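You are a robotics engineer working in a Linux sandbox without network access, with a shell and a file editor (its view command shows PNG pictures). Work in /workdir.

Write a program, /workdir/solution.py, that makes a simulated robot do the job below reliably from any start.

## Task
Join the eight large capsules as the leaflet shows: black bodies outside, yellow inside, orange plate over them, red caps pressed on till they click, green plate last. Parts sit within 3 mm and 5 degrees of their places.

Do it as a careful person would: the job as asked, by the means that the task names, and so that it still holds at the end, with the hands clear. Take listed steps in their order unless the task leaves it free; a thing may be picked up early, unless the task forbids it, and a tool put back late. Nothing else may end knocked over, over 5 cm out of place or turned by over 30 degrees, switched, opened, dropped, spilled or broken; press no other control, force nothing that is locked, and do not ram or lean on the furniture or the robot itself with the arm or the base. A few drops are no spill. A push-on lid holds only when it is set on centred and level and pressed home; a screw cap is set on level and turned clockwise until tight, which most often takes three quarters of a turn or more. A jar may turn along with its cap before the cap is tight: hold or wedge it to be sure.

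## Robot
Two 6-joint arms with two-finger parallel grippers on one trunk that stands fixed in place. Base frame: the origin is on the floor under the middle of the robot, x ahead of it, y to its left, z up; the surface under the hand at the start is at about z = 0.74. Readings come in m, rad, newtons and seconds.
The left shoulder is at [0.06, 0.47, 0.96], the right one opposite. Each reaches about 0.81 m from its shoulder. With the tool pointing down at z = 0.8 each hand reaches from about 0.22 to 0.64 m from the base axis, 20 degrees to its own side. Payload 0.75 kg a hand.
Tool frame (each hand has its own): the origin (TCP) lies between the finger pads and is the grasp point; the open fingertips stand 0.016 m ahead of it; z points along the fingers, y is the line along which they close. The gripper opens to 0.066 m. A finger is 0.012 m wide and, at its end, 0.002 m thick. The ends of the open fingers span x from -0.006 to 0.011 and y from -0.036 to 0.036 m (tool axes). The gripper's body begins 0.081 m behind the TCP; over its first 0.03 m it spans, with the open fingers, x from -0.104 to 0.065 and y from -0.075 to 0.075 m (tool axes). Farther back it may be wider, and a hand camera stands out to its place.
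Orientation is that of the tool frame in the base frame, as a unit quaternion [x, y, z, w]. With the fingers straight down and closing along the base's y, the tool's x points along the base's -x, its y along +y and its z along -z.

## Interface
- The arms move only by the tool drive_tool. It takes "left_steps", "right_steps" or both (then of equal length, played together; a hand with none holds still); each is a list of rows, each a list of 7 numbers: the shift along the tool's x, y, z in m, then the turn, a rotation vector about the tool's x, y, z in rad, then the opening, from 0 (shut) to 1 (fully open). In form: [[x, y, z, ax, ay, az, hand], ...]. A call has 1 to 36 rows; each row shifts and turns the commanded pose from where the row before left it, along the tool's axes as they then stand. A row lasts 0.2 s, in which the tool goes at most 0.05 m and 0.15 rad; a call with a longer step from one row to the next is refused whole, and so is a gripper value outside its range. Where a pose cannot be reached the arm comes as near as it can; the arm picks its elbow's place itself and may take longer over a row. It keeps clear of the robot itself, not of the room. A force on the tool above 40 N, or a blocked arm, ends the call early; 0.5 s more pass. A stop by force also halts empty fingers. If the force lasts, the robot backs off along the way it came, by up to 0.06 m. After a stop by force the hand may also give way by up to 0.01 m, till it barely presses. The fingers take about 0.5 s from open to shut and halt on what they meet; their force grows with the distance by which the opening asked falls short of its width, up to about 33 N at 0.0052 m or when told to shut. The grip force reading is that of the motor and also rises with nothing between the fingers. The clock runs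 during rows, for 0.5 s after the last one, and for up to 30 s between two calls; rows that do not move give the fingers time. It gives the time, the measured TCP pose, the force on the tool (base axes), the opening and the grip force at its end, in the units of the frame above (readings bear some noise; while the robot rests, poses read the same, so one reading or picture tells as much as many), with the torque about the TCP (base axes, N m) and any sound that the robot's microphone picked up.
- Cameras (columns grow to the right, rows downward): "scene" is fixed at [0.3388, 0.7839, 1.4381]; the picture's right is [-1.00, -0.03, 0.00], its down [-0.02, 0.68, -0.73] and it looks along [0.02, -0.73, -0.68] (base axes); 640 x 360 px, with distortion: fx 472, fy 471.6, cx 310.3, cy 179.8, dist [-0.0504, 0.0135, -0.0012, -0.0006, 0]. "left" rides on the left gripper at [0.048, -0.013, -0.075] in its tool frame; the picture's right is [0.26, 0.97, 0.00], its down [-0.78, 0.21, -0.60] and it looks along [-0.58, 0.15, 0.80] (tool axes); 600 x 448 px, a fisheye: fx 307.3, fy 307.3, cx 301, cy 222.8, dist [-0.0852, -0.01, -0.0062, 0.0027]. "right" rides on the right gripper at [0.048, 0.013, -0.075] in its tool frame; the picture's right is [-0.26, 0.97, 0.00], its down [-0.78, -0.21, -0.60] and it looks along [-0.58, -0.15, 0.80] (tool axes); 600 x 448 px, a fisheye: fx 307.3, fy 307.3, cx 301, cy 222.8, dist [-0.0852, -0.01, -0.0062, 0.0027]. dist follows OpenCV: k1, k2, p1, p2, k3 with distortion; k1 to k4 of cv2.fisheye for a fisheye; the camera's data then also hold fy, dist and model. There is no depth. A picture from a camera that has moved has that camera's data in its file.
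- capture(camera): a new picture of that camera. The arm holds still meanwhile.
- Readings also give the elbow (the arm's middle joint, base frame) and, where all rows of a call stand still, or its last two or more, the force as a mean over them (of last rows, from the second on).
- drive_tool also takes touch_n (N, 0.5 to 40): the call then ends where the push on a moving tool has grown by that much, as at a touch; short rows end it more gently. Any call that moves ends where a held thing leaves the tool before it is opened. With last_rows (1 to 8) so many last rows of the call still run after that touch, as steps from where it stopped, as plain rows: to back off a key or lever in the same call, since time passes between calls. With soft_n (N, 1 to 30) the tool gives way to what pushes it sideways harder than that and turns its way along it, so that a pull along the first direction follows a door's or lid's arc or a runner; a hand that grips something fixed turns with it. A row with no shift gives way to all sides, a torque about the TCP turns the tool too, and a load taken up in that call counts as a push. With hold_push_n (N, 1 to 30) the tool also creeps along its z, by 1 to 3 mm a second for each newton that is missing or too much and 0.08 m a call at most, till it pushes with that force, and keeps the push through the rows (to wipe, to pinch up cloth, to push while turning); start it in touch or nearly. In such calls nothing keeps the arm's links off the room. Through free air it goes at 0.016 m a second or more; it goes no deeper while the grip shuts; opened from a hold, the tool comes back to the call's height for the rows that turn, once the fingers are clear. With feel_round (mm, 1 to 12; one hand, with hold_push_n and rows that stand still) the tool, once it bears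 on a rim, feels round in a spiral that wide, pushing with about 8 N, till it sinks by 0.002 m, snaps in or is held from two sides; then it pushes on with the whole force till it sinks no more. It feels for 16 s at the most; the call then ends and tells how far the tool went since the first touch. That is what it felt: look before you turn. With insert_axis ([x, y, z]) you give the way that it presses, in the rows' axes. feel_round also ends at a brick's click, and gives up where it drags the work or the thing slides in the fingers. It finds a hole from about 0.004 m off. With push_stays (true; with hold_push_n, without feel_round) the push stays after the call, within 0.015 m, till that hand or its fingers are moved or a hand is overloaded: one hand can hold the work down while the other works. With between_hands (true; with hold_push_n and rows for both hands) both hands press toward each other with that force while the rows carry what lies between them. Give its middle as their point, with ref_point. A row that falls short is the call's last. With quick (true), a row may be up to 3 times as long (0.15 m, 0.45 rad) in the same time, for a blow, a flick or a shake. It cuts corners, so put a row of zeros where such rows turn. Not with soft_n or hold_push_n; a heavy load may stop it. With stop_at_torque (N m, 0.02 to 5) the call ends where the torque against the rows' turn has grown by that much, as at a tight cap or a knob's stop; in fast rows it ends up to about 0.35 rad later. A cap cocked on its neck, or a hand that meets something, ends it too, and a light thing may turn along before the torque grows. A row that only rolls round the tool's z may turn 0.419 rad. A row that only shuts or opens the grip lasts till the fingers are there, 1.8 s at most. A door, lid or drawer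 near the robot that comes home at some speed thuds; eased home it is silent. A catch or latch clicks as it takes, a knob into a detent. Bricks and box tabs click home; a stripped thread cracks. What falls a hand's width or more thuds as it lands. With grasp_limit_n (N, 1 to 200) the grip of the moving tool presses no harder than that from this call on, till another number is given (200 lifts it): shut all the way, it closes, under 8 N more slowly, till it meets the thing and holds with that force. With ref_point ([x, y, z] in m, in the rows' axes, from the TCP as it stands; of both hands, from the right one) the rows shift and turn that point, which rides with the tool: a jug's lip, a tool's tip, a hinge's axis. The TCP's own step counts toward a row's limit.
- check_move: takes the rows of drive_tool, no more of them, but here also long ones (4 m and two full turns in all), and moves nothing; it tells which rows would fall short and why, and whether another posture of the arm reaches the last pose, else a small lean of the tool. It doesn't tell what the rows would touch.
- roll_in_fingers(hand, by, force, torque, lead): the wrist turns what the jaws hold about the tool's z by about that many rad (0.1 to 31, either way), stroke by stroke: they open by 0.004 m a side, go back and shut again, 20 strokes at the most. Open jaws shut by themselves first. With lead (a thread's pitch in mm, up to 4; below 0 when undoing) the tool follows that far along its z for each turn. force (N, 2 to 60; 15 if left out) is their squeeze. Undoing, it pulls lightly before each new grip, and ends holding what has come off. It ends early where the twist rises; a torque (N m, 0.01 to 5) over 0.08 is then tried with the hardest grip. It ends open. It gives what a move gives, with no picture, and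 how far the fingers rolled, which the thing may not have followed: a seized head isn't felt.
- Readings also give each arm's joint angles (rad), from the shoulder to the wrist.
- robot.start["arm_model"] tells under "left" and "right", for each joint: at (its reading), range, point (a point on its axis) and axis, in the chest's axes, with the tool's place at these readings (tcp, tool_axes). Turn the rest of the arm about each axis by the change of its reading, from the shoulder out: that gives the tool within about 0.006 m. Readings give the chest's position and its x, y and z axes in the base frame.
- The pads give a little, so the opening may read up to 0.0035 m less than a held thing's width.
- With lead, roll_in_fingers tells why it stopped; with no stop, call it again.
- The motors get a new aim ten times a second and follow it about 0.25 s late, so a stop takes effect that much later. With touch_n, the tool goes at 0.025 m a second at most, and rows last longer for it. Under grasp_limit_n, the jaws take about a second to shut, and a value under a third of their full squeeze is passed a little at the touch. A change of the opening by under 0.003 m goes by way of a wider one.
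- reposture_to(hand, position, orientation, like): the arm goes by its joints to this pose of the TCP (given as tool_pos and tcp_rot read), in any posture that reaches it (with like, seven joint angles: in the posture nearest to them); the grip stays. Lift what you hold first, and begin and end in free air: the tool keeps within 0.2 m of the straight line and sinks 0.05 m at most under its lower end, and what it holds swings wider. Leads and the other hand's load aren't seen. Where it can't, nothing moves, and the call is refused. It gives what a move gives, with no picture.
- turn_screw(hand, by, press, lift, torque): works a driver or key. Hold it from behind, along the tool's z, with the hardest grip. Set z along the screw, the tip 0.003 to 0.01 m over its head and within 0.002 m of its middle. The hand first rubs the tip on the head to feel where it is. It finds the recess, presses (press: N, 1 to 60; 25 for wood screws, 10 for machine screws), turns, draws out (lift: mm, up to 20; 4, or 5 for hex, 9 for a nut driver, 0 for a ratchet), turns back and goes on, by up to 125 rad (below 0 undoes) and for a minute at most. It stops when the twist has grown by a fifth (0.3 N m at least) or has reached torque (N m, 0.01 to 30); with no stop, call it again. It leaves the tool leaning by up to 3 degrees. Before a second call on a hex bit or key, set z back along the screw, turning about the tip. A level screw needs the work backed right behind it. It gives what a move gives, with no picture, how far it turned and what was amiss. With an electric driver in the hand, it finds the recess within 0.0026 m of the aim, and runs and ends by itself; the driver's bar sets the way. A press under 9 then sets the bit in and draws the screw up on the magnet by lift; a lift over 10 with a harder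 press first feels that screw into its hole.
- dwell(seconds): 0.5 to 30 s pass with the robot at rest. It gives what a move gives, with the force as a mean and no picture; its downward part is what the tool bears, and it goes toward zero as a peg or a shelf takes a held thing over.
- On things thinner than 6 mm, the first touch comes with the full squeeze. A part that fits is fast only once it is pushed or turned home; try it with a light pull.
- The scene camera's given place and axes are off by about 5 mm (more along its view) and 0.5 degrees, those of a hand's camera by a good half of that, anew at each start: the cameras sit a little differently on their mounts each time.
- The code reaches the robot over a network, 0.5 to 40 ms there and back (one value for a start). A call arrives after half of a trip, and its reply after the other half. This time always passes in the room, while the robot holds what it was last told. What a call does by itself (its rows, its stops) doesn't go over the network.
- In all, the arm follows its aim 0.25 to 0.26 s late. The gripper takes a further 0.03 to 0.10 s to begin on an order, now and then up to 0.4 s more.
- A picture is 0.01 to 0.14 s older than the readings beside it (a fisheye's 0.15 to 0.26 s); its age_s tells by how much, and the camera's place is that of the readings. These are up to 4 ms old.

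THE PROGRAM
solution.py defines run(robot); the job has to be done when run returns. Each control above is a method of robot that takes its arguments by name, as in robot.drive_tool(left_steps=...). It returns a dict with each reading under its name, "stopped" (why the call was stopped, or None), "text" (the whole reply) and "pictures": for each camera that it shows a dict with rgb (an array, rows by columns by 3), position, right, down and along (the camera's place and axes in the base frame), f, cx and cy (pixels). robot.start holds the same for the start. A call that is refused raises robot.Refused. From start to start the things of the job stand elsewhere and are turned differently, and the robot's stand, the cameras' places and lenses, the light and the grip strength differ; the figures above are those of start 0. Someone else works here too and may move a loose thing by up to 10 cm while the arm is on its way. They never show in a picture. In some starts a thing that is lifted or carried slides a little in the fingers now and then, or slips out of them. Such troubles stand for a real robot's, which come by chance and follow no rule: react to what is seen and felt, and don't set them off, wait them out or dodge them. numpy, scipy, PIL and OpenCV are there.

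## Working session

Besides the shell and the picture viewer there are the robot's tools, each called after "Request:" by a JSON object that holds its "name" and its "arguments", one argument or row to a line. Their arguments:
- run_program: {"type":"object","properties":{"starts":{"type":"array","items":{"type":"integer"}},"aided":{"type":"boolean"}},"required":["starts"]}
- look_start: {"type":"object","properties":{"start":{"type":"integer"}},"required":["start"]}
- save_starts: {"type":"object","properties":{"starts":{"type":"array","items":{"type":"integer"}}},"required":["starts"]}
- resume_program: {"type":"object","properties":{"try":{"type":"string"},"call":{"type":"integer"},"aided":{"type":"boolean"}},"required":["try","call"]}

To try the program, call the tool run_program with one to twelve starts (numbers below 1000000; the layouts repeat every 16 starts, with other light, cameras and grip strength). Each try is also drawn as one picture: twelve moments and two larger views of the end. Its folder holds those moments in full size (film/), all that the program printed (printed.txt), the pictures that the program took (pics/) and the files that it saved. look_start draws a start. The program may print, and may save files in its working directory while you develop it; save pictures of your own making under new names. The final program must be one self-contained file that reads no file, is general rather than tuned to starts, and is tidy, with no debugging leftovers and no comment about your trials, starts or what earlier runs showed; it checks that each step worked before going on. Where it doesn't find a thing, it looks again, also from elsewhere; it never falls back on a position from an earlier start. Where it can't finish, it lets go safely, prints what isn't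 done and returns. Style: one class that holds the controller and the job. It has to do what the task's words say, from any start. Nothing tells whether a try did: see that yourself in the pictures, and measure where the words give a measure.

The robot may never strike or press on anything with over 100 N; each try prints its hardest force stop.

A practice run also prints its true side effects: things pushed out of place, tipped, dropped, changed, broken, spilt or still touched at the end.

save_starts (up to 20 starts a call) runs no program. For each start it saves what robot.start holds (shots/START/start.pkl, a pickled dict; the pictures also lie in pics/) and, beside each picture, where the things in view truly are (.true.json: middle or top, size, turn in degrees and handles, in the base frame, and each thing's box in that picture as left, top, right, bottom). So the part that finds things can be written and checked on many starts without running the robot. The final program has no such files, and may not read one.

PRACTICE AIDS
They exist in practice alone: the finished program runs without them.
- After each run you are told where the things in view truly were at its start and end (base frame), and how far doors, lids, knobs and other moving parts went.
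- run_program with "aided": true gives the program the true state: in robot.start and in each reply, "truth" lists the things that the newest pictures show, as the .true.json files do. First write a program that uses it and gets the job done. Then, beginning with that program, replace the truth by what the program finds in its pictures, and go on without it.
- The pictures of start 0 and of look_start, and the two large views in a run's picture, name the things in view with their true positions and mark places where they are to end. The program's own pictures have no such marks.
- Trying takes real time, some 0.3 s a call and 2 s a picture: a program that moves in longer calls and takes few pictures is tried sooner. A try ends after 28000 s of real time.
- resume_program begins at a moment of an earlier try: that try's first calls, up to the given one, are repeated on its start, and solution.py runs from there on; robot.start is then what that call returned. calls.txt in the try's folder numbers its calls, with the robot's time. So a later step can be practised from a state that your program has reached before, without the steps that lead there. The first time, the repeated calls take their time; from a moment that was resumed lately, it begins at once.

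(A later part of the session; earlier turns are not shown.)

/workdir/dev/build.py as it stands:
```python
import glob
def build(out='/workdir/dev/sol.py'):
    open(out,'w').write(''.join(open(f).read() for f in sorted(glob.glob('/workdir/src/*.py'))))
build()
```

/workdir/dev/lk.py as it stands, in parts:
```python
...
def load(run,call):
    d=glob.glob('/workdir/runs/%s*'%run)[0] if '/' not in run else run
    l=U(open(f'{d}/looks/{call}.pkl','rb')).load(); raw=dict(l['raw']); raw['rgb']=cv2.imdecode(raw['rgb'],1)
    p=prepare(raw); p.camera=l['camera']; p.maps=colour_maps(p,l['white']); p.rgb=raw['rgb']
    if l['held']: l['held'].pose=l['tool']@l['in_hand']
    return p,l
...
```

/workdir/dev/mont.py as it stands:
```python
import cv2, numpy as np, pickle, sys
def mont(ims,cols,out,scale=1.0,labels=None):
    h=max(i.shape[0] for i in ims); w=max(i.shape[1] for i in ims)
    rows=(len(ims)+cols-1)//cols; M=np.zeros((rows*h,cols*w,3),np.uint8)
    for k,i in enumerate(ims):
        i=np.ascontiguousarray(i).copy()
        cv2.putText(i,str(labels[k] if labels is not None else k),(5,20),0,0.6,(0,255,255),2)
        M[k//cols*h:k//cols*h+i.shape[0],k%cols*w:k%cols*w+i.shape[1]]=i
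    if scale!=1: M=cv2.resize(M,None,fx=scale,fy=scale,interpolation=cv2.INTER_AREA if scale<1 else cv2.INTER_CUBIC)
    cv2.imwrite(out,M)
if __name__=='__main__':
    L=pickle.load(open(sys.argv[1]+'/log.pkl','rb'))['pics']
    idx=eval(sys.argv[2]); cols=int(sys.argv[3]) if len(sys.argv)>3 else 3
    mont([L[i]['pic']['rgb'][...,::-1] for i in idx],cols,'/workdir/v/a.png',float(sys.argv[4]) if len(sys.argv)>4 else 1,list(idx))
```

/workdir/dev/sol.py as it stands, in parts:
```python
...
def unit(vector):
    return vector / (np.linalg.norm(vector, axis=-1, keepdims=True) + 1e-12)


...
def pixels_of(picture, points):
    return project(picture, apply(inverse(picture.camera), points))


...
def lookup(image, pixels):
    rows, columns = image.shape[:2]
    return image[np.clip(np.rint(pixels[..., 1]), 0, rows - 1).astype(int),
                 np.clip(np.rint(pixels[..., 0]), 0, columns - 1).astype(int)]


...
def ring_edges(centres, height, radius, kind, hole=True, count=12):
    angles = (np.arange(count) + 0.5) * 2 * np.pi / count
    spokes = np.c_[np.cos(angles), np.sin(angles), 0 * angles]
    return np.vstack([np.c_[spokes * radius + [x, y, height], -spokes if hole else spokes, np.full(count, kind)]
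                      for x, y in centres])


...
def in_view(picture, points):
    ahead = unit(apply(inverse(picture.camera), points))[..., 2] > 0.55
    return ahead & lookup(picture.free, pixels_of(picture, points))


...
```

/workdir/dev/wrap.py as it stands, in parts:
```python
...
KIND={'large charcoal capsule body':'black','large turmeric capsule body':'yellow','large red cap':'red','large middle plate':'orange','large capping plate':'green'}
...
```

View /workdir/v/a.png

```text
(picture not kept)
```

```bash
cd /workdir/dev && cat > e9.py <<'E'
from lk import *
np.set_printoptions(precision=2)
def truth(l,kind): return [t for t in l['truth'] or [] if KIND.get(t['name'])==kind]
for run in ('021','022_start5','022_start12','022_start13'):
    d=glob.glob('/workdir/runs/%s*'%run)[0]; W={'left':[],'right':[]}; T=[]
    for c in sorted(int(os.path.basename(f)[:-4]) for f in glob.glob(d+'/looks/*.pkl'))[:150]:
        p,l=load(d,c); seen=BOARD_SPOTS[in_view(p,BOARD_SPOTS)]
        if len(seen)>60 and l['caller']=='view': W[l['side']].append(np.percentile(lookup(p.features,pixels_of(p,seen))[:,0],[50,75]))
        for t in truth(l,'black'):
            cc=t['centre']-l['O']; s=p.camera[:3,3]-cc
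            if t['tilt']>5 or np.linalg.norm(s)>0.3 or unit(s)[2]<0.8: continue
            top=ring_edges([(0,0)],.017,.003,0)[:,:3]+cc
            if in_view(p,top).all(): T.append((l['side']=='left',*lookup(p.features,pixels_of(p,top)).mean(0)))
    T=np.array(T)
    for s in W:
        if W[s]: w=np.array(W[s]); t=T[T[:,0]==(s=='left')]; print(run,s,'white50',np.percentile(w[:,0],[5,50,95]),'white75',np.percentile(w[:,1],[5,50,95]),len(t),'top',np.percentile(t[:,1],[0,50,90,97,100]) if len(t) else '')
E
python e9.py
```

```text
021 left white50 [5.27 5.32 5.35] white75 [5.3  5.34 5.4 ] 62 top [3.91 4.22 4.76 5.25 5.37]
021 right white50 [5.24 5.31 5.39] white75 [5.28 5.34 5.43] 49 top [3.75 4.65 4.88 4.97 5.01]
022_start5 left white50 [5.22 5.31 5.38] white75 [5.28 5.35 5.42] 83 top [4.02 4.23 4.32 4.37 4.4 ]
022_start5 right white50 [5.21 5.29 5.37] white75 [5.27 5.34 5.43] 20 top [4.19 4.33 4.4  4.42 4.44]
022_start12 left white50 [5.15 5.23 5.37] white75 [5.23 5.29 5.38] 73 top [3.7  4.21 4.61 4.97 5.4 ]
022_start12 right white50 [5.39 5.42 5.51] white75 [5.45 5.47 5.52] 26 top [4.22 4.49 4.89 4.95 5.  ]
022_start13 left white50 [5.22 5.31 5.37] white75 [5.29 5.35 5.4 ] 28 top [3.54 4.13 4.29 4.31 4.32]
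022_start13 right white50 [5.17 5.27 5.35] white75 [5.23 5.32 5.4 ] 20 top [4.02 4.19 4.36 4.39 4.41]
```

```bash
cd /workdir; wc -l src/*.py dev/*.py
```

```text
   130 src/a_geometry.py
   209 src/b_vision.py
   106 src/c_kit.py
    85 src/d_room.py
   211 src/e_parts.py
   139 src/f_robot.py
    98 src/g_motion.py
   149 src/h_plan.py
   167 src/i_find.py
   123 src/j_handle.py
    87 src/k_job.py
     4 dev/build.py
    27 dev/calib1.py
    23 dev/calib2.py
    45 dev/calib3.py
    33 dev/calib4.py
    10 dev/calib5.py
    25 dev/cam.py
    32 dev/col.py
    38 dev/drv.py
     7 dev/e1.py
    14 dev/e2.py
    17 dev/e3.py
    37 dev/e4.py
    26 dev/e5.py
    24 dev/e6.py
    19 dev/e7.py
    10 dev/e8.py
    16 dev/e9.py
     8 dev/ed.py
   120 dev/edge.py
   111 dev/exp.py
    12 dev/fr1.py
    35 dev/fr2.py
    15 dev/fr3.py
    20 dev/fr4.py
    47 dev/kin.py
    29 dev/lk.py
    14 dev/mont.py
    30 dev/off.py
    40 dev/plan_test.py
    22 dev/pt2.py
  1504 dev/sol.py
    11 dev/t1.py
   110 dev/wrap.py
  4039 total
```

```bash
cd /workdir; cat src/a_geometry.py src/b_vision.py
```

```text
"""Joins eight capsules in the plate fixture, as the leaflet shows.

All places are in the fixture's frame: its origin is on the floor under the middle of the base plate, x points
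away from the robot and y along the plate. The arms' readings are some degrees off, so each hand camera keeps
measuring its own pose from the fixture's edges, and a filter learns each arm's errors from that.
"""
import re
from types import SimpleNamespace

import cv2
import numpy as np
from scipy.spatial.transform import Rotation

# ---------------------------------------------------------------------------------------------- geometry

UP = np.array([0.0, 0.0, 1.0])


def spin(axis, angle):
    """Rotation matrices about a coordinate axis."""
    turn = np.zeros(np.shape(angle) + (3, 3))
    i, j = (axis + 1) % 3, (axis + 2) % 3
    turn[..., axis, axis] = 1
    turn[..., i, i] = turn[..., j, j] = np.cos(angle)
    turn[..., j, i] = np.sin(angle)
    turn[..., i, j] = -np.sin(angle)
    return turn


def pose(place=(0, 0, 0), turn=np.eye(3)):
    place = np.asarray(place, float)
    out = np.zeros(np.broadcast_shapes(place.shape[:-1], turn.shape[:-2]) + (4, 4))
    out[..., :3, :3], out[..., :3, 3], out[..., 3, 3] = turn, place, 1
    return out


def inverse(frame):
    back = frame[..., :3, :3].swapaxes(-1, -2)
    return pose(-(back @ frame[..., :3, 3:])[..., 0], back)


def apply(frame, points):
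    """Points given in a frame, in that frame's parent."""
    points = np.asarray(points, float)
    shift = frame[..., :3, 3] if points.ndim == 1 else frame[..., None, :3, 3]
    return (frame[..., :3, :3] @ points.T).swapaxes(-1, -min(points.ndim, 2)) + shift


def turn_of(vector):
    return Rotation.from_rotvec(vector).as_matrix()


def vector_of(turn):
    return Rotation.from_matrix(turn).as_rotvec()


def twist(step, pivot=(0, 0, 0)):
    """The motion that turns by step[3:] about the pivot and shifts by step[:3]."""
    turn = turn_of(step[3:])
    return pose(step[:3] + pivot - turn @ pivot, turn)


def difference(start, end):
    """Shift and turn from one pose to another, in their parent's axes."""
    return np.r_[end[:3, 3] - start[:3, 3], vector_of(end[:3, :3] @ start[:3, :3].T)]


def shifted(frame, shift):
    return pose(frame[..., :3, 3] + shift, frame[..., :3, :3])


def unit(vector):
    return vector / (np.linalg.norm(vector, axis=-1, keepdims=True) + 1e-12)


def hand_turn(heading, pitch):
    """Fingers down, closing level; a positive pitch tips them toward the heading and brings the camera low."""
    return spin(2, heading) @ spin(1, np.pi - pitch)


# ---------------------------------------------------------------------------------------------- the arms

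UPPER_ARM = np.array([0.05955, 0.0, 0.3])
FOREARM, WRIST_TO_TCP = 0.3, 0.1997
JOINT_LOW = np.array([-2.6, -1.7, 0.42, -2.2, 0.16, -2.9])
JOINT_HIGH = np.array([2.6, 1.24, 2.95, 2.2, 2.1, 2.9])
FRICTION = np.array([4.5, 13.0, 9.0, 4.5, 5.5, 5.5]) * 1e-3      # how far each joint trails its aim, rad
LEAST_TURN = np.array([0.4, 0.6, 0.8, 1.5, 1.0, 4.0]) * 1e-3      # a joint is left alone for less than this, rad
FULL_GAP = 0.066


def chain(shoulder, joints):
    """The tool's pose, a point on each joint's axis, and the axes."""
    turns = [spin(2, joints[0])]
    for axis, angle in ((1, joints[1]), (1, joints[2] - np.pi / 2), (0, joints[3]), (1, joints[4]), (0, joints[5])):
        turns.append(turns[-1] @ spin(axis, angle))
    elbow = shoulder + turns[1] @ UPPER_ARM
    wrist = elbow + turns[2][:, 0] * FOREARM
    tool = pose(wrist + turns[5][:, 0] * WRIST_TO_TCP, turns[5] @ spin(1, np.pi / 2))
    axes = [turn[:, axis] for turn, axis in zip(turns, (2, 1, 1, 0, 1, 0))]
    return tool, np.array([shoulder, shoulder, elbow, wrist, wrist, wrist]), np.array(axes)


def jacobian(shoulder, joints):
    tool, points, axes = chain(shoulder, joints)
    return np.c_[np.cross(axes, tool[:3, 3] - points), axes].T


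def solve_joints(shoulder, tool):
    """Elbow-up joint angles for tool poses; NaN beyond the arm's length."""
    wrist = tool[..., :3, 3] - tool[..., :3, 2] * WRIST_TO_TCP - shoulder
    span, upper = np.linalg.norm(wrist, axis=-1), np.linalg.norm(UPPER_ARM)
    crank = np.arctan2(UPPER_ARM[0], UPPER_ARM[2])
    with np.errstate(invalid="ignore"):
        at_shoulder = np.arccos((upper ** 2 + span ** 2 - FOREARM ** 2) / (2 * upper * span))
        at_elbow = np.arccos((upper ** 2 + FOREARM ** 2 - span ** 2) / (2 * upper * FOREARM))
    waist = np.arctan2(wrist[..., 1], wrist[..., 0])
    lift = np.arccos(wrist[..., 2] / span) - at_shoulder - crank
    bend = np.pi - at_elbow + crank
    forearm = spin(2, waist) @ spin(1, lift + bend - np.pi / 2)
    rest = forearm.swapaxes(-1, -2) @ tool[..., :3, :3] @ spin(1, -np.pi / 2)
    return np.stack([waist, lift, bend, np.arctan2(rest[..., 1, 0], -rest[..., 2, 0]),
                     np.arccos(np.clip(rest[..., 0, 0], -1, 1)), np.arctan2(rest[..., 0, 1], rest[..., 0, 2])], -1)


def joint_room(joints):
    """How far the joints are from the nearest limit, in rad; negative when out of reach."""
    return np.nan_to_num(np.minimum(joints - JOINT_LOW, JOINT_HIGH - joints).min(-1), nan=-1.0)


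# ---------------------------------------------------------------------------------------------- pictures

# An edge's kind says how (light, warmth, greenness) change from its outside to its inside, scaled to about 1.
WOOD, WALL, GREEN, TINT, SHADE, ORANGE = range(6)
SIGNATURES = np.array([[0, 2, 0], [1.7, 0, 0], [0, 0, 2.5], [0, 2.9, 0], [3.3, 0, 0], [0, 1, 0]], np.float32)
EITHER_WAY = np.array([False, False, False, True, True, False])


def prepare(raw):
    """A picture with its lens, its colour features and the mask of what the fingers leave free."""
    turn = Rotation.from_matrix(np.array([raw["right"], raw["down"], raw["along"]]).T).as_matrix()
    colour = cv2.GaussianBlur(raw["rgb"].astype(np.float32), (0, 0), 0.8)
    red, green, blue = np.moveaxis(np.log(colour + 15), -1, 0)
    features = np.dstack([np.log(colour.mean(2) + 15), red - blue, green - (red + blue) / 2])
    free = np.ones(colour.shape[:2], np.uint8)
    fisheye = raw.get("model") == "fisheye"
    if fisheye:
        dark = ((colour.max(2) < 85) & (np.abs(features[..., 2]) < 0.15)).astype(np.uint8)
        labels = cv2.connectedComponents(cv2.morphologyEx(dark, cv2.MORPH_OPEN, np.ones((3, 3))))[1]
        from_border = np.isin(labels, np.r_[labels[-1], labels[:, 0], labels[:, -1]]) & (labels > 0)
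        free = 1 - cv2.dilate(from_border.astype(np.uint8), np.ones((7, 7)))
    free[:3] = free[-3:] = free[:, :3] = free[:, -3:] = 0
    return SimpleNamespace(colour=colour, features=features, free=free > 0, fisheye=fisheye,
                           focal=np.array([raw["f"], raw.get("fy", raw["f"])]),
                           centre=np.array([raw["cx"], raw["cy"]]), lens=np.array(raw["dist"]),
                           camera=pose(raw["position"], turn))


def project(picture, points):
    """Pixels of points given in the camera's frame."""
    k, side = picture.lens, points[..., :2]
    if picture.fisheye:
        radius = np.linalg.norm(side, axis=-1) + 1e-12
        angle = np.minimum(np.arctan2(radius, points[..., 2]), 1.45)
        flat = side * (angle * np.polyval(np.r_[k[::-1], 1], angle ** 2) / radius)[..., None]
    else:
        flat = side / np.maximum(points[..., 2:], 1e-3)
        square = (flat ** 2).sum(-1, keepdims=True)
        skew = k[[3, 2]]
        flat = flat * (np.polyval([k[4], k[1], k[0], 1], square) + 2 * (flat @ skew)[..., None]) + skew * square
    return picture.centre + picture.focal * flat


def pixels_of(picture, points):
    return project(picture, apply(inverse(picture.camera), points))


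def on_level(picture, pixels, height):
    """Where the pixels' rays meet a level plane."""
    flat = ((np.reshape(pixels, (-1, 1, 2)) - picture.centre) / picture.focal).astype(float)
    undo = cv2.fisheye.undistortPoints if picture.fisheye else cv2.undistortPoints
    flat = undo(flat, np.eye(3), picture.lens)[:, 0]
    rays = np.c_[flat, np.ones(len(flat))] @ picture.camera[:3, :3].T
    return picture.camera[:3, 3] + rays * (height - picture.camera[2, 3]) / np.minimum(rays[:, 2:], -1e-3)


def sample(image, pixels):
    pixels = np.atleast_3d(pixels[None] if pixels.ndim == 2 else pixels).astype(np.float32)
    return cv2.remap(image, pixels[..., 0], pixels[..., 1], cv2.INTER_LINEAR, borderMode=cv2.BORDER_REPLICATE)


def lookup(image, pixels):
    rows, columns = image.shape[:2]
    return image[np.clip(np.rint(pixels[..., 1]), 0, rows - 1).astype(int),
                 np.clip(np.rint(pixels[..., 0]), 0, columns - 1).astype(int)]


def pixel_slopes(picture, view, points, pivot):
    """How the points' pixels move with a twist of their object about the pivot."""
    seen = apply(view, points)
    by_shift = np.stack([project(picture, seen + 1e-5 * axis) for axis in view[:3, :3].T], -1)
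    by_shift = (by_shift - project(picture, seen)[..., None]) / 1e-5
    return np.concatenate([by_shift, np.cross((points - pivot)[:, None], by_shift)], -1)


def edge_normals(picture, view, points, along, outward):
    """Pixels of edge points and the edges' outward normals in the picture."""
    pixels = project(picture, apply(view, points))
    run = project(picture, apply(view, points + 1e-4 * along)) - pixels
    out = project(picture, apply(view, points + 1e-4 * outward)) - pixels
    normals = unit(run[:, ::-1] * [1, -1])
    return pixels, normals * np.sign((normals * out).sum(1))[:, None]


def rim_outline(edges):
    """The outline of level rims; rows of edges are point, outward direction and kind."""
    def outline(picture, view):
        points, outward = edges[:, :3], edges[:, 3:6]
        pixels, normals = edge_normals(picture, view, points, np.cross(UP, outward), outward)
        facing = (unit(inverse(view)[:3, 3] - points) * outward).sum(1)
        keep = (unit(apply(view, points))[:, 2] > 0.45) & (np.abs(facing - 0.14) > 0.06) & lookup(picture.free, pixels)
        kinds = np.where(facing > 0.14, WALL, edges[:, 6]).astype(int)[keep]

        def contrast(lines):
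            values = (sample(picture.features, lines) * SIGNATURES[kinds][:, None]).sum(2)
            drop = values[:, :-4] - values[:, 4:]
            return np.where(EITHER_WAY[kinds][:, None], np.abs(drop), drop) * lookup(picture.free, lines[:, 2:-2])
        return SimpleNamespace(points=points[keep], pixels=pixels[keep], normals=normals[keep], kinds=kinds,
                               contrast=contrast)
    return outline


def trace(picture, edges, reach):
    """Offsets and strengths of the fitting edges along each normal."""
    steps = np.arange(-reach - 2, reach + 3)
    lines = edges.pixels[:, None] + steps[:, None] * edges.normals[:, None]
    contrast, colour = edges.contrast(lines), sample(picture.colour, lines)
    slope = np.linalg.norm(colour[:, 2:] - colour[:, :-2], axis=2)
    before, here, after = slope[:, :-2], slope[:, 1:-1], slope[:, 2:]
    offsets = steps[2:-2] + 0.5 * (before - after) / np.minimum(before - 2 * here + after, -1e-6)
    peaks = (here >= before) & (here > after) & (contrast > 0.25)
    return np.where(peaks, offsets, 0), np.where(peaks, np.minimum(contrast, 1), 0)


def fit(picture, view, outline, spread, pivot=np.zeros(3), guess=None, blurs=(3, 2, 1.2, 0.8, 0.6, 0.6), noise=2.0):
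    """Moves an object by twist(spread @ z) till its outline lies on the picture's edges; z is a unit normal a priori.

    view is the object's pose in the camera's frame. Gives the step, z, its information and how much was matched.
    """
    z = np.zeros(spread.shape[1]) if guess is None else guess.copy()
    prior = np.eye(len(z))
    information, weights = prior, np.zeros(1)
    for blur in blurs:
        motion = twist(spread @ z, pivot)
        edges = outline(picture, view @ motion)
        if len(edges.points) < 6:
            weights = np.zeros(1)
            break
        slopes = pixel_slopes(picture, view, apply(motion, edges.points), apply(motion, pivot))
        slopes = np.einsum("ni,nik->nk", edges.normals, slopes) @ spread
        offsets, strengths = trace(picture, edges, int(2.5 * blur + 2))
        change, rows = np.zeros(len(z)), np.arange(len(offsets))
        for _ in range(3):
            support = strengths / (1 + ((offsets - (slopes @ change)[:, None]) / blur) ** 2) ** 2
            best = support.argmax(1)
            weights = support[rows, best]
            weighted = slopes.T * weights / noise ** 2
            information = weighted @ slopes + prior
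            change = np.linalg.solve(information, weighted @ offsets[rows, best] - z)
        z += change
    return SimpleNamespace(step=spread @ z, z=z, information=information, score=weights.sum(), share=weights.mean())


def search(picture, view, outline, spread, pivot=np.zeros(3), tries=4000):
    """Like fit, for level rims that may lie far from where they are expected."""
    edges, random = outline(picture, view), np.random.default_rng(0)
    chosen = random.permutation(len(edges.points))[:400]
    slopes = (pixel_slopes(picture, view, edges.points[chosen], pivot) @ spread).astype(np.float32)
    if len(chosen) < 12 or np.linalg.norm(slopes, axis=(1, 2)).mean() < 3:
        return fit(picture, view, outline, spread, pivot)
    small = cv2.resize(picture.features, None, fx=0.5, fy=0.5, interpolation=cv2.INTER_AREA)
    across, down = cv2.Sobel(small, -1, 1, 0) / 4, cv2.Sobel(small, -1, 0, 1) / 4
    bins = np.rint(np.arctan2(*edges.normals[chosen].T[::-1]) * 6 / np.pi).astype(int) % 12
    keys, which = np.unique(edges.kinds[chosen] * 12 + bins, return_inverse=True)
    maps = []
    for kind, angle in zip(keys // 12, keys % 12 * np.pi / 6):
        x, y = across @ SIGNATURES[kind], down @ SIGNATURES[kind]
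        drop, skew = -x * np.cos(angle) - y * np.sin(angle), np.abs(y * np.cos(angle) - x * np.sin(angle))
        drop = np.clip((np.abs(drop) if EITHER_WAY[kind] else drop) - skew, 0, 0.7) * picture.free[::2, ::2]
        maps.append(cv2.GaussianBlur(cv2.dilate(drop.astype(np.float32), np.ones((2, 2))), (0, 0), 1))
    maps, pixels = np.array(maps), edges.pixels[chosen, :, None].astype(np.float32)

    def ranked(guesses):
        at = ((pixels + slopes @ guesses.T.astype(np.float32)) / 2 + 0.5).astype(int)
        hits = maps[which[:, None], at[:, 1].clip(0, maps.shape[1] - 1), at[:, 0].clip(0, maps.shape[2] - 1)]
        return guesses[np.argsort(0.3 * (guesses ** 2).sum(1) - hits.sum(0))]

    guesses = ranked(random.normal(size=(tries, spread.shape[1])))
    for scatter in (0.3, 0.15, 0.08):
        near = np.repeat(guesses[:30], 40, 0)
        guesses = ranked(np.vstack([guesses[:30], near + scatter * random.normal(size=near.shape)]))
    distinct = [np.zeros(spread.shape[1])]
    for guess in guesses[:200]:
        if len(distinct) < 5 and all(np.abs(slopes @ (guess - other)).mean() > 3 for other in distinct):
            distinct.append(guess)
    return max((fit(picture, view, outline, spread, pivot, guess) for guess in distinct),
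               key=lambda found: found.score - 0.3 * found.z @ found.z)


def finger_corners(gap):
    """Each finger's tip, the outer corner and the heel beside it, and the ends of its back and its underside."""
    corners = np.array([[8.48, 0, 15.12], [8.48, 2.36, 15.12], [-1.21, 0, 15.14], [14.64, 15.09, -15], [-21.1, 5.49, -40]])
    corners = corners / 1e3 + [0, gap / 2, 0]
    return np.array([corners, corners * [1, -1, 1]])


def finger_outline(gap):
    """The straight edges of both fingertips that a hand camera sees against the table."""
    rows = [np.r_[start + (end - start) * t, end - start, start + (end - start) * t - finger.mean(0)]
            for finger in finger_corners(gap)
            for (start, end), count in ((finger[[1, 3]], 14), (finger[[0, 2]], 7), (finger[[2, 4]], 16))
            for t in np.linspace(0.12, 0.88, count)]
    points, along, outward = np.hsplit(np.array(rows), 3)

    def outline(picture, view):
        def contrast(lines):
            light = sample(picture.features, lines)[..., 0]
            return (light[:, 4:] - light[:, :-4]) * 2 * (light[:, :-4] < 4.85)
        pixels, normals = edge_normals(picture, view, points, unit(along), unit(outward))
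        return SimpleNamespace(points=points, pixels=pixels, normals=normals, contrast=contrast)
    return outline


def patches(mask, least):
    """The pixels of each connected patch of a mask."""
    count, labels, stats, _ = cv2.connectedComponentsWithStats(mask.astype(np.uint8))
    return [np.argwhere(labels == k)[:, ::-1] for k in range(1, count) if stats[k, cv2.CC_STAT_AREA] >= least]
```

```bash
cd /workdir; cat src/c_kit.py src/d_room.py
```

```text
# ---------------------------------------------------------------------------------------------- the kit

TABLE, BOARD, RACK_TOP, PEG_TOP, STEEL_TOP, BASE_TOP, PIN_TOP = 0.74, 0.752, 0.766, 0.759, 0.764, 0.778, 0.814
BUILT_TOP = 0.805
BOARD_MIDDLE, BOARD_HALF = np.array([-0.035, 0.0]), np.array([0.1593, 0.3145])
PLATE_HALF, STEEL_HALF, RACK_HALF = np.array([0.029, 0.098]), np.array([0.045, 0.11]), np.array([0.015, 0.0762])
HOLES = np.array([(x, y) for x in (0.014, -0.014) for y in (-0.054, -0.018, 0.018, 0.054)])
PINS = np.array([(0, -0.084), (0, 0.084)])
RACKS = np.array([(-0.02, 0.22), (-0.11, 0.22)])
RACK_HOLES = np.array([(x, y + step) for x, y in RACKS for step in (-0.06, -0.02, 0.02, 0.06)])
PEGS = RACK_HOLES * [1, -1]
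PLATE_RESTS = np.array([(-0.125, 0.0), (0.09, -0.213)])
RESTS = np.array([(x, y + step) for x, y in PLATE_RESTS for step in (-0.036, 0.036)])
REST_HALF, REST_TOP = np.array([0.024, 0.005]), 0.764
PAD = np.array([0.0036, 0.0, 0.0095])          # the point between the fingertips that holds a thing, tool frame
HEADINGS = np.arange(48) * np.pi / 24


def corners(middle, half, heading=0.0):
    signs = np.array([(-1, -1), (1, -1), (1, 1), (-1, 1)])
    return signs * half @ spin(2, heading)[:2, :2].T + np.asarray(middle)[:2]


def ring_edges(centres, height, radius, kind, hole=True, count=12):
    angles = (np.arange(count) + 0.5) * 2 * np.pi / count
    spokes = np.c_[np.cos(angles), np.sin(angles), 0 * angles]
    return np.vstack([np.c_[spokes * radius + [x, y, height], -spokes if hole else spokes, np.full(count, kind)]
                      for x, y in centres])


def box_edges(centre, height, half, kind, step=0.008):
    rows = []
    for axis in (0, 1):
        across, along, length = np.eye(3)[axis], np.eye(3)[1 - axis], half[1 - axis] - 0.004
        for side in (-1, 1):
            rows += [np.r_[np.r_[centre, height] + side * half[axis] * across + t * along, side * across, kind]
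                     for t in np.linspace(-length, length, int(2 * length / step) + 2)]
    return np.array(rows)


def plate_edges(height, kind, hole, pin_hole):
    return np.vstack([box_edges((0, 0), height, PLATE_HALF, kind), ring_edges(HOLES, height, hole, kind),
                      ring_edges(PINS, height, pin_hole, kind, count=8)])


LANDMARKS = np.vstack([box_edges(BOARD_MIDDLE, BOARD, BOARD_HALF, TINT, 0.012),
                       *(box_edges(rack, RACK_TOP, RACK_HALF, WOOD) for rack in RACKS),
                       ring_edges(RACK_HOLES, RACK_TOP, 0.0074, WALL), ring_edges(PEGS, PEG_TOP, 0.0061, WOOD, False),
                       box_edges((0, 0), STEEL_TOP, STEEL_HALF, SHADE), box_edges((0, 0), BASE_TOP, PLATE_HALF, GREEN),
                       ring_edges(HOLES, BASE_TOP, 0.0076, GREEN, count=16)])


def way_to_hold(turns, holds, costs, width, gap):
    """A thing's poses in the hand when the pads, turned like that, are at these points of it, and the fingers' gaps."""
    return SimpleNamespace(grips=inverse(pose(holds - turns @ PAD, turns)).reshape(-1, 4, 4), costs=np.repeat(costs, len(turns)),
                           width=width, gap=gap, release=min(width + 0.007, FULL_GAP))


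def solid(profile, hold, tilts, mouth=None):
    """A part that is round about its z, held at that height and at rest at these tilts.

    The profile lists height over its middle and radius, in mm.
    """
    profile = np.array(profile) / 1e3
    radius, rings = profile[:, 1].max(), [ring_edges([(0, 0)], *ring, 0, False, 24) for ring in profile]
    normals = [ring[:, 3:6] * rise - UP * flare for ring, (rise, flare) in zip(rings, unit(np.gradient(profile, axis=0)))]
    normals[0], normals[-1] = normals[0] * 0 - UP, normals[-1] * 0 + UP
    turns, shallow = hand_turn(0, np.arange(72) * np.pi / 36), np.array([0, 0.002])[:, None, None]
    across = way_to_hold(turns, hold * UP - shallow * turns[:, :, 2], [0, 0.3], 2 * radius, 2 * radius + 0.02)
    return SimpleNamespace(hull=np.vstack(rings)[:, :3], normals=np.vstack(normals), half=profile[-1, 0], radius=radius,
                           tilts=tilts, mouth=mouth, tips=-profile[-1:, :1] * UP, spins=spin(2, HEADINGS), ways=[across])


def plate(half, kind, hole):
    """A plate of that half thickness; it is held across or, far from the robot, between a hole and its end."""
    def pad_heights(turns, depth):
        return half - depth - (np.array([(-0.0048, 0, 0.0056), (0.0049, 0, 0.0056)]) @ turns[:, 2].T).min(0)

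    turns, along = hand_turn(np.pi / 2, np.arange(-12, 13) * np.pi / 36), np.arange(-4, 5) * 0.012
    holds = along[:, None, None] * np.eye(3)[1] + pad_heights(turns, min(2 * half, half + 0.004))[:, None] * UP
    across = way_to_hold(turns, holds, 300 * along ** 2, 2 * PLATE_HALF[0], FULL_GAP)
    turns, ends = hand_turn(0, np.arange(-6, 7) * np.pi / 36), corners((0, 0), np.array([HOLES[0, 0], 0.079]))
    holds = np.c_[ends, np.zeros(4)][:, None] + pad_heights(turns, 0.006)[:, None] * UP
    by_end = way_to_hold(turns, holds, [3] * 4, 0.038, 0.046)
    rim = box_edges((0, 0), 0, PLATE_HALF, 0)[:, :3]
    return SimpleNamespace(hull=np.vstack([rim + half * UP, rim - half * UP]), half=half, spins=spin(2, np.array([0, np.pi])),
                           edges=plate_edges(half, kind, hole, 0.00445), tips=np.c_[PINS, [-half] * 2], ways=[across, by_end])


BODY = solid([(-17, 1.8), (-16.2, 3.8), (-14.5, 5.7), (-12.3, 6.7), (-10, 7), (16.9, 7), (16.95, 7), (17, 7)],
             0.009, (0, np.pi / 2))
CAP = solid([(-10.2, 8.4), (-10.1, 8.4), (2.5, 8.4), (4.5, 8.1), (6.5, 7.2), (8.2, 5.7), (9.5, 3.6), (10.2, 1)],
            0.001, (0, 2.04, 2.67, np.pi), ring_edges([(0, 0)], -0.0102, 0.0078, 0)[:, :3])
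PARTS = {"yellow": BODY, "black": BODY, "red": CAP}
PLATES = {"orange": plate(0.003, ORANGE, 0.00785), "green": plate(0.0065, GREEN, 0.0087)}
SHAPES = {**PARTS, **PLATES}

# The leaflet's steps: what goes where, and from how far above its seat it is guided.
STEPS = [*(("yellow", np.r_[HOLES[k], 0.781], 0.014) for k in (1, 2, 5, 6)),
         *(("black", np.r_[HOLES[k], 0.781], 0.014) for k in (0, 3, 4, 7)),
         ("orange", 0.781 * UP, 0.036),
         *(("red", np.r_[hole, 0.7945], 0.014) for hole in HOLES),
         ("green", 0.7905 * UP, 0.030)]
COVERED = {"orange": ("yellow", "black"), "green": ("red",)}


# ---------------------------------------------------------------------------------------------- room for the hand

MAP_CORNER, MAP_CELL, MAP_SHAPE = np.array([-0.6, -0.9]), 0.002, (550, 900)
TALLEST = BOARD + 2 * BODY.half                 # no loose part stands higher
HOVER = 0.05


def hand_points(gap):
    """Points on the fingers, and round the gripper's body with some margin, in the tool frame."""
    sections = np.array([[15.5, -1.5, 8.8, 0, 2.6], [-15, -12.5, 15, 2, 15.5], [-40, -22, 22, 4, 30], [-55, -30, 30, 4, 44]])
    finger = []
    for z in (15.5, 12, 8, 4, 0, -5, -10, -15, -22, -30, -38, -46, -55, -68):
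        back, front, inner, outer = (np.interp(-z, -sections[:, 0], column) for column in sections[:, 1:].T)
        finger += [(x, y + gap * 500, z) for x in np.linspace(back, front, 3 if z > -12 else 5)
                   for y in np.linspace(inner, outer, 2 if z > -12 else 3)]
    body = [(x, y, -74) for x in np.linspace(-42, 42, 7) for y in np.linspace(-82, 82, 13)]
    cameras = [(-55, -76), (-68, -78), (-81, -81), (-95, -84), (-110, -88), (-114, -105), (-114, -125),
               (40, -57), (52, -59), (63, -64), (70, -73), (76, -84), (76, -100)]
    body += [(x, y, z) for x, z in cameras for y in np.linspace(-38, 38, 7)]
    return np.vstack([finger, np.multiply(finger, [1, -1, 1]), body]) * 1e-3


def cells(points):
    return np.clip((points[..., :2] - MAP_CORNER) / MAP_CELL, 0, np.subtract(MAP_SHAPE, 1)).astype(int)


def height_at(heights, points):
    at = cells(np.asarray(points))
    return heights[at[..., 0], at[..., 1]]


def raise_area(heights, points, top):
    """Raises a height map to top within the convex hull of the points."""
    mask = np.zeros(MAP_SHAPE, np.uint8)
    at = (np.asarray(points)[:, 1::-1] - MAP_CORNER[::-1]) / MAP_CELL - 0.5
    cv2.fillConvexPoly(mask, cv2.convexHull(np.rint(at * 16).astype(np.int32)), 1, shift=4)
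    np.maximum(heights, top, out=heights, where=mask > 0)


def raise_disc(heights, centre, radius, top):
    raise_area(heights, ring_edges([centre[:2]], 0, radius, 0), top)


def widened(heights, margin):
    size = 2 * round(margin / MAP_CELL) + 1
    return cv2.dilate(heights, cv2.getStructuringElement(cv2.MORPH_ELLIPSE, (size, size)))


def clearance(heights, tools, points):
    """How far the lowest of the points stays above the height map, for each tool pose."""
    placed = apply(tools, points)
    return (placed[..., 2] - height_at(heights, placed)).min(-1)


def fixture_heights():
    heights = np.full(MAP_SHAPE, TABLE, np.float32)
    boxes = [(BOARD_MIDDLE, BOARD_HALF, BOARD), ((0, 0), STEEL_HALF, STEEL_TOP), ((0, 0), PLATE_HALF, BASE_TOP),
             *((rack, RACK_HALF, RACK_TOP) for rack in RACKS), *((rest, REST_HALF, REST_TOP) for rest in RESTS)]
    for middle, half, top in boxes:
        raise_area(heights, corners(middle, half - MAP_CELL / 2), top)
    for centres, radius, top in ((PEGS, 0.0055, PEG_TOP), (PINS, 0.0035, PIN_TOP)):
        for centre in centres:
            raise_disc(heights, centre, radius, top)
    return heights


def floor_levels():
    """The levels on which a loose part may rest; 0 where none can be."""
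    levels = np.zeros(MAP_SHAPE, np.float32)
    for middle, half, top in (((0.02, 0), (0.27, 0.58), TABLE), (BOARD_MIDDLE, BOARD_HALF + 0.002, BOARD),
                              ((0, 0), STEEL_HALF, STEEL_TOP), ((0, 0), PLATE_HALF, BASE_TOP),
                              *((rack, RACK_HALF, RACK_TOP) for rack in RACKS)):
        raise_area(levels, corners(middle, half), top)
    return levels


def spread_out(points, spacing, count):
    """The first few of the points that keep a spacing from each other."""
    chosen = []
    while len(points) and len(chosen) < count:
        chosen.append(points[0])
        points = points[np.linalg.norm(points - points[0], axis=1) > spacing]
    return chosen
```

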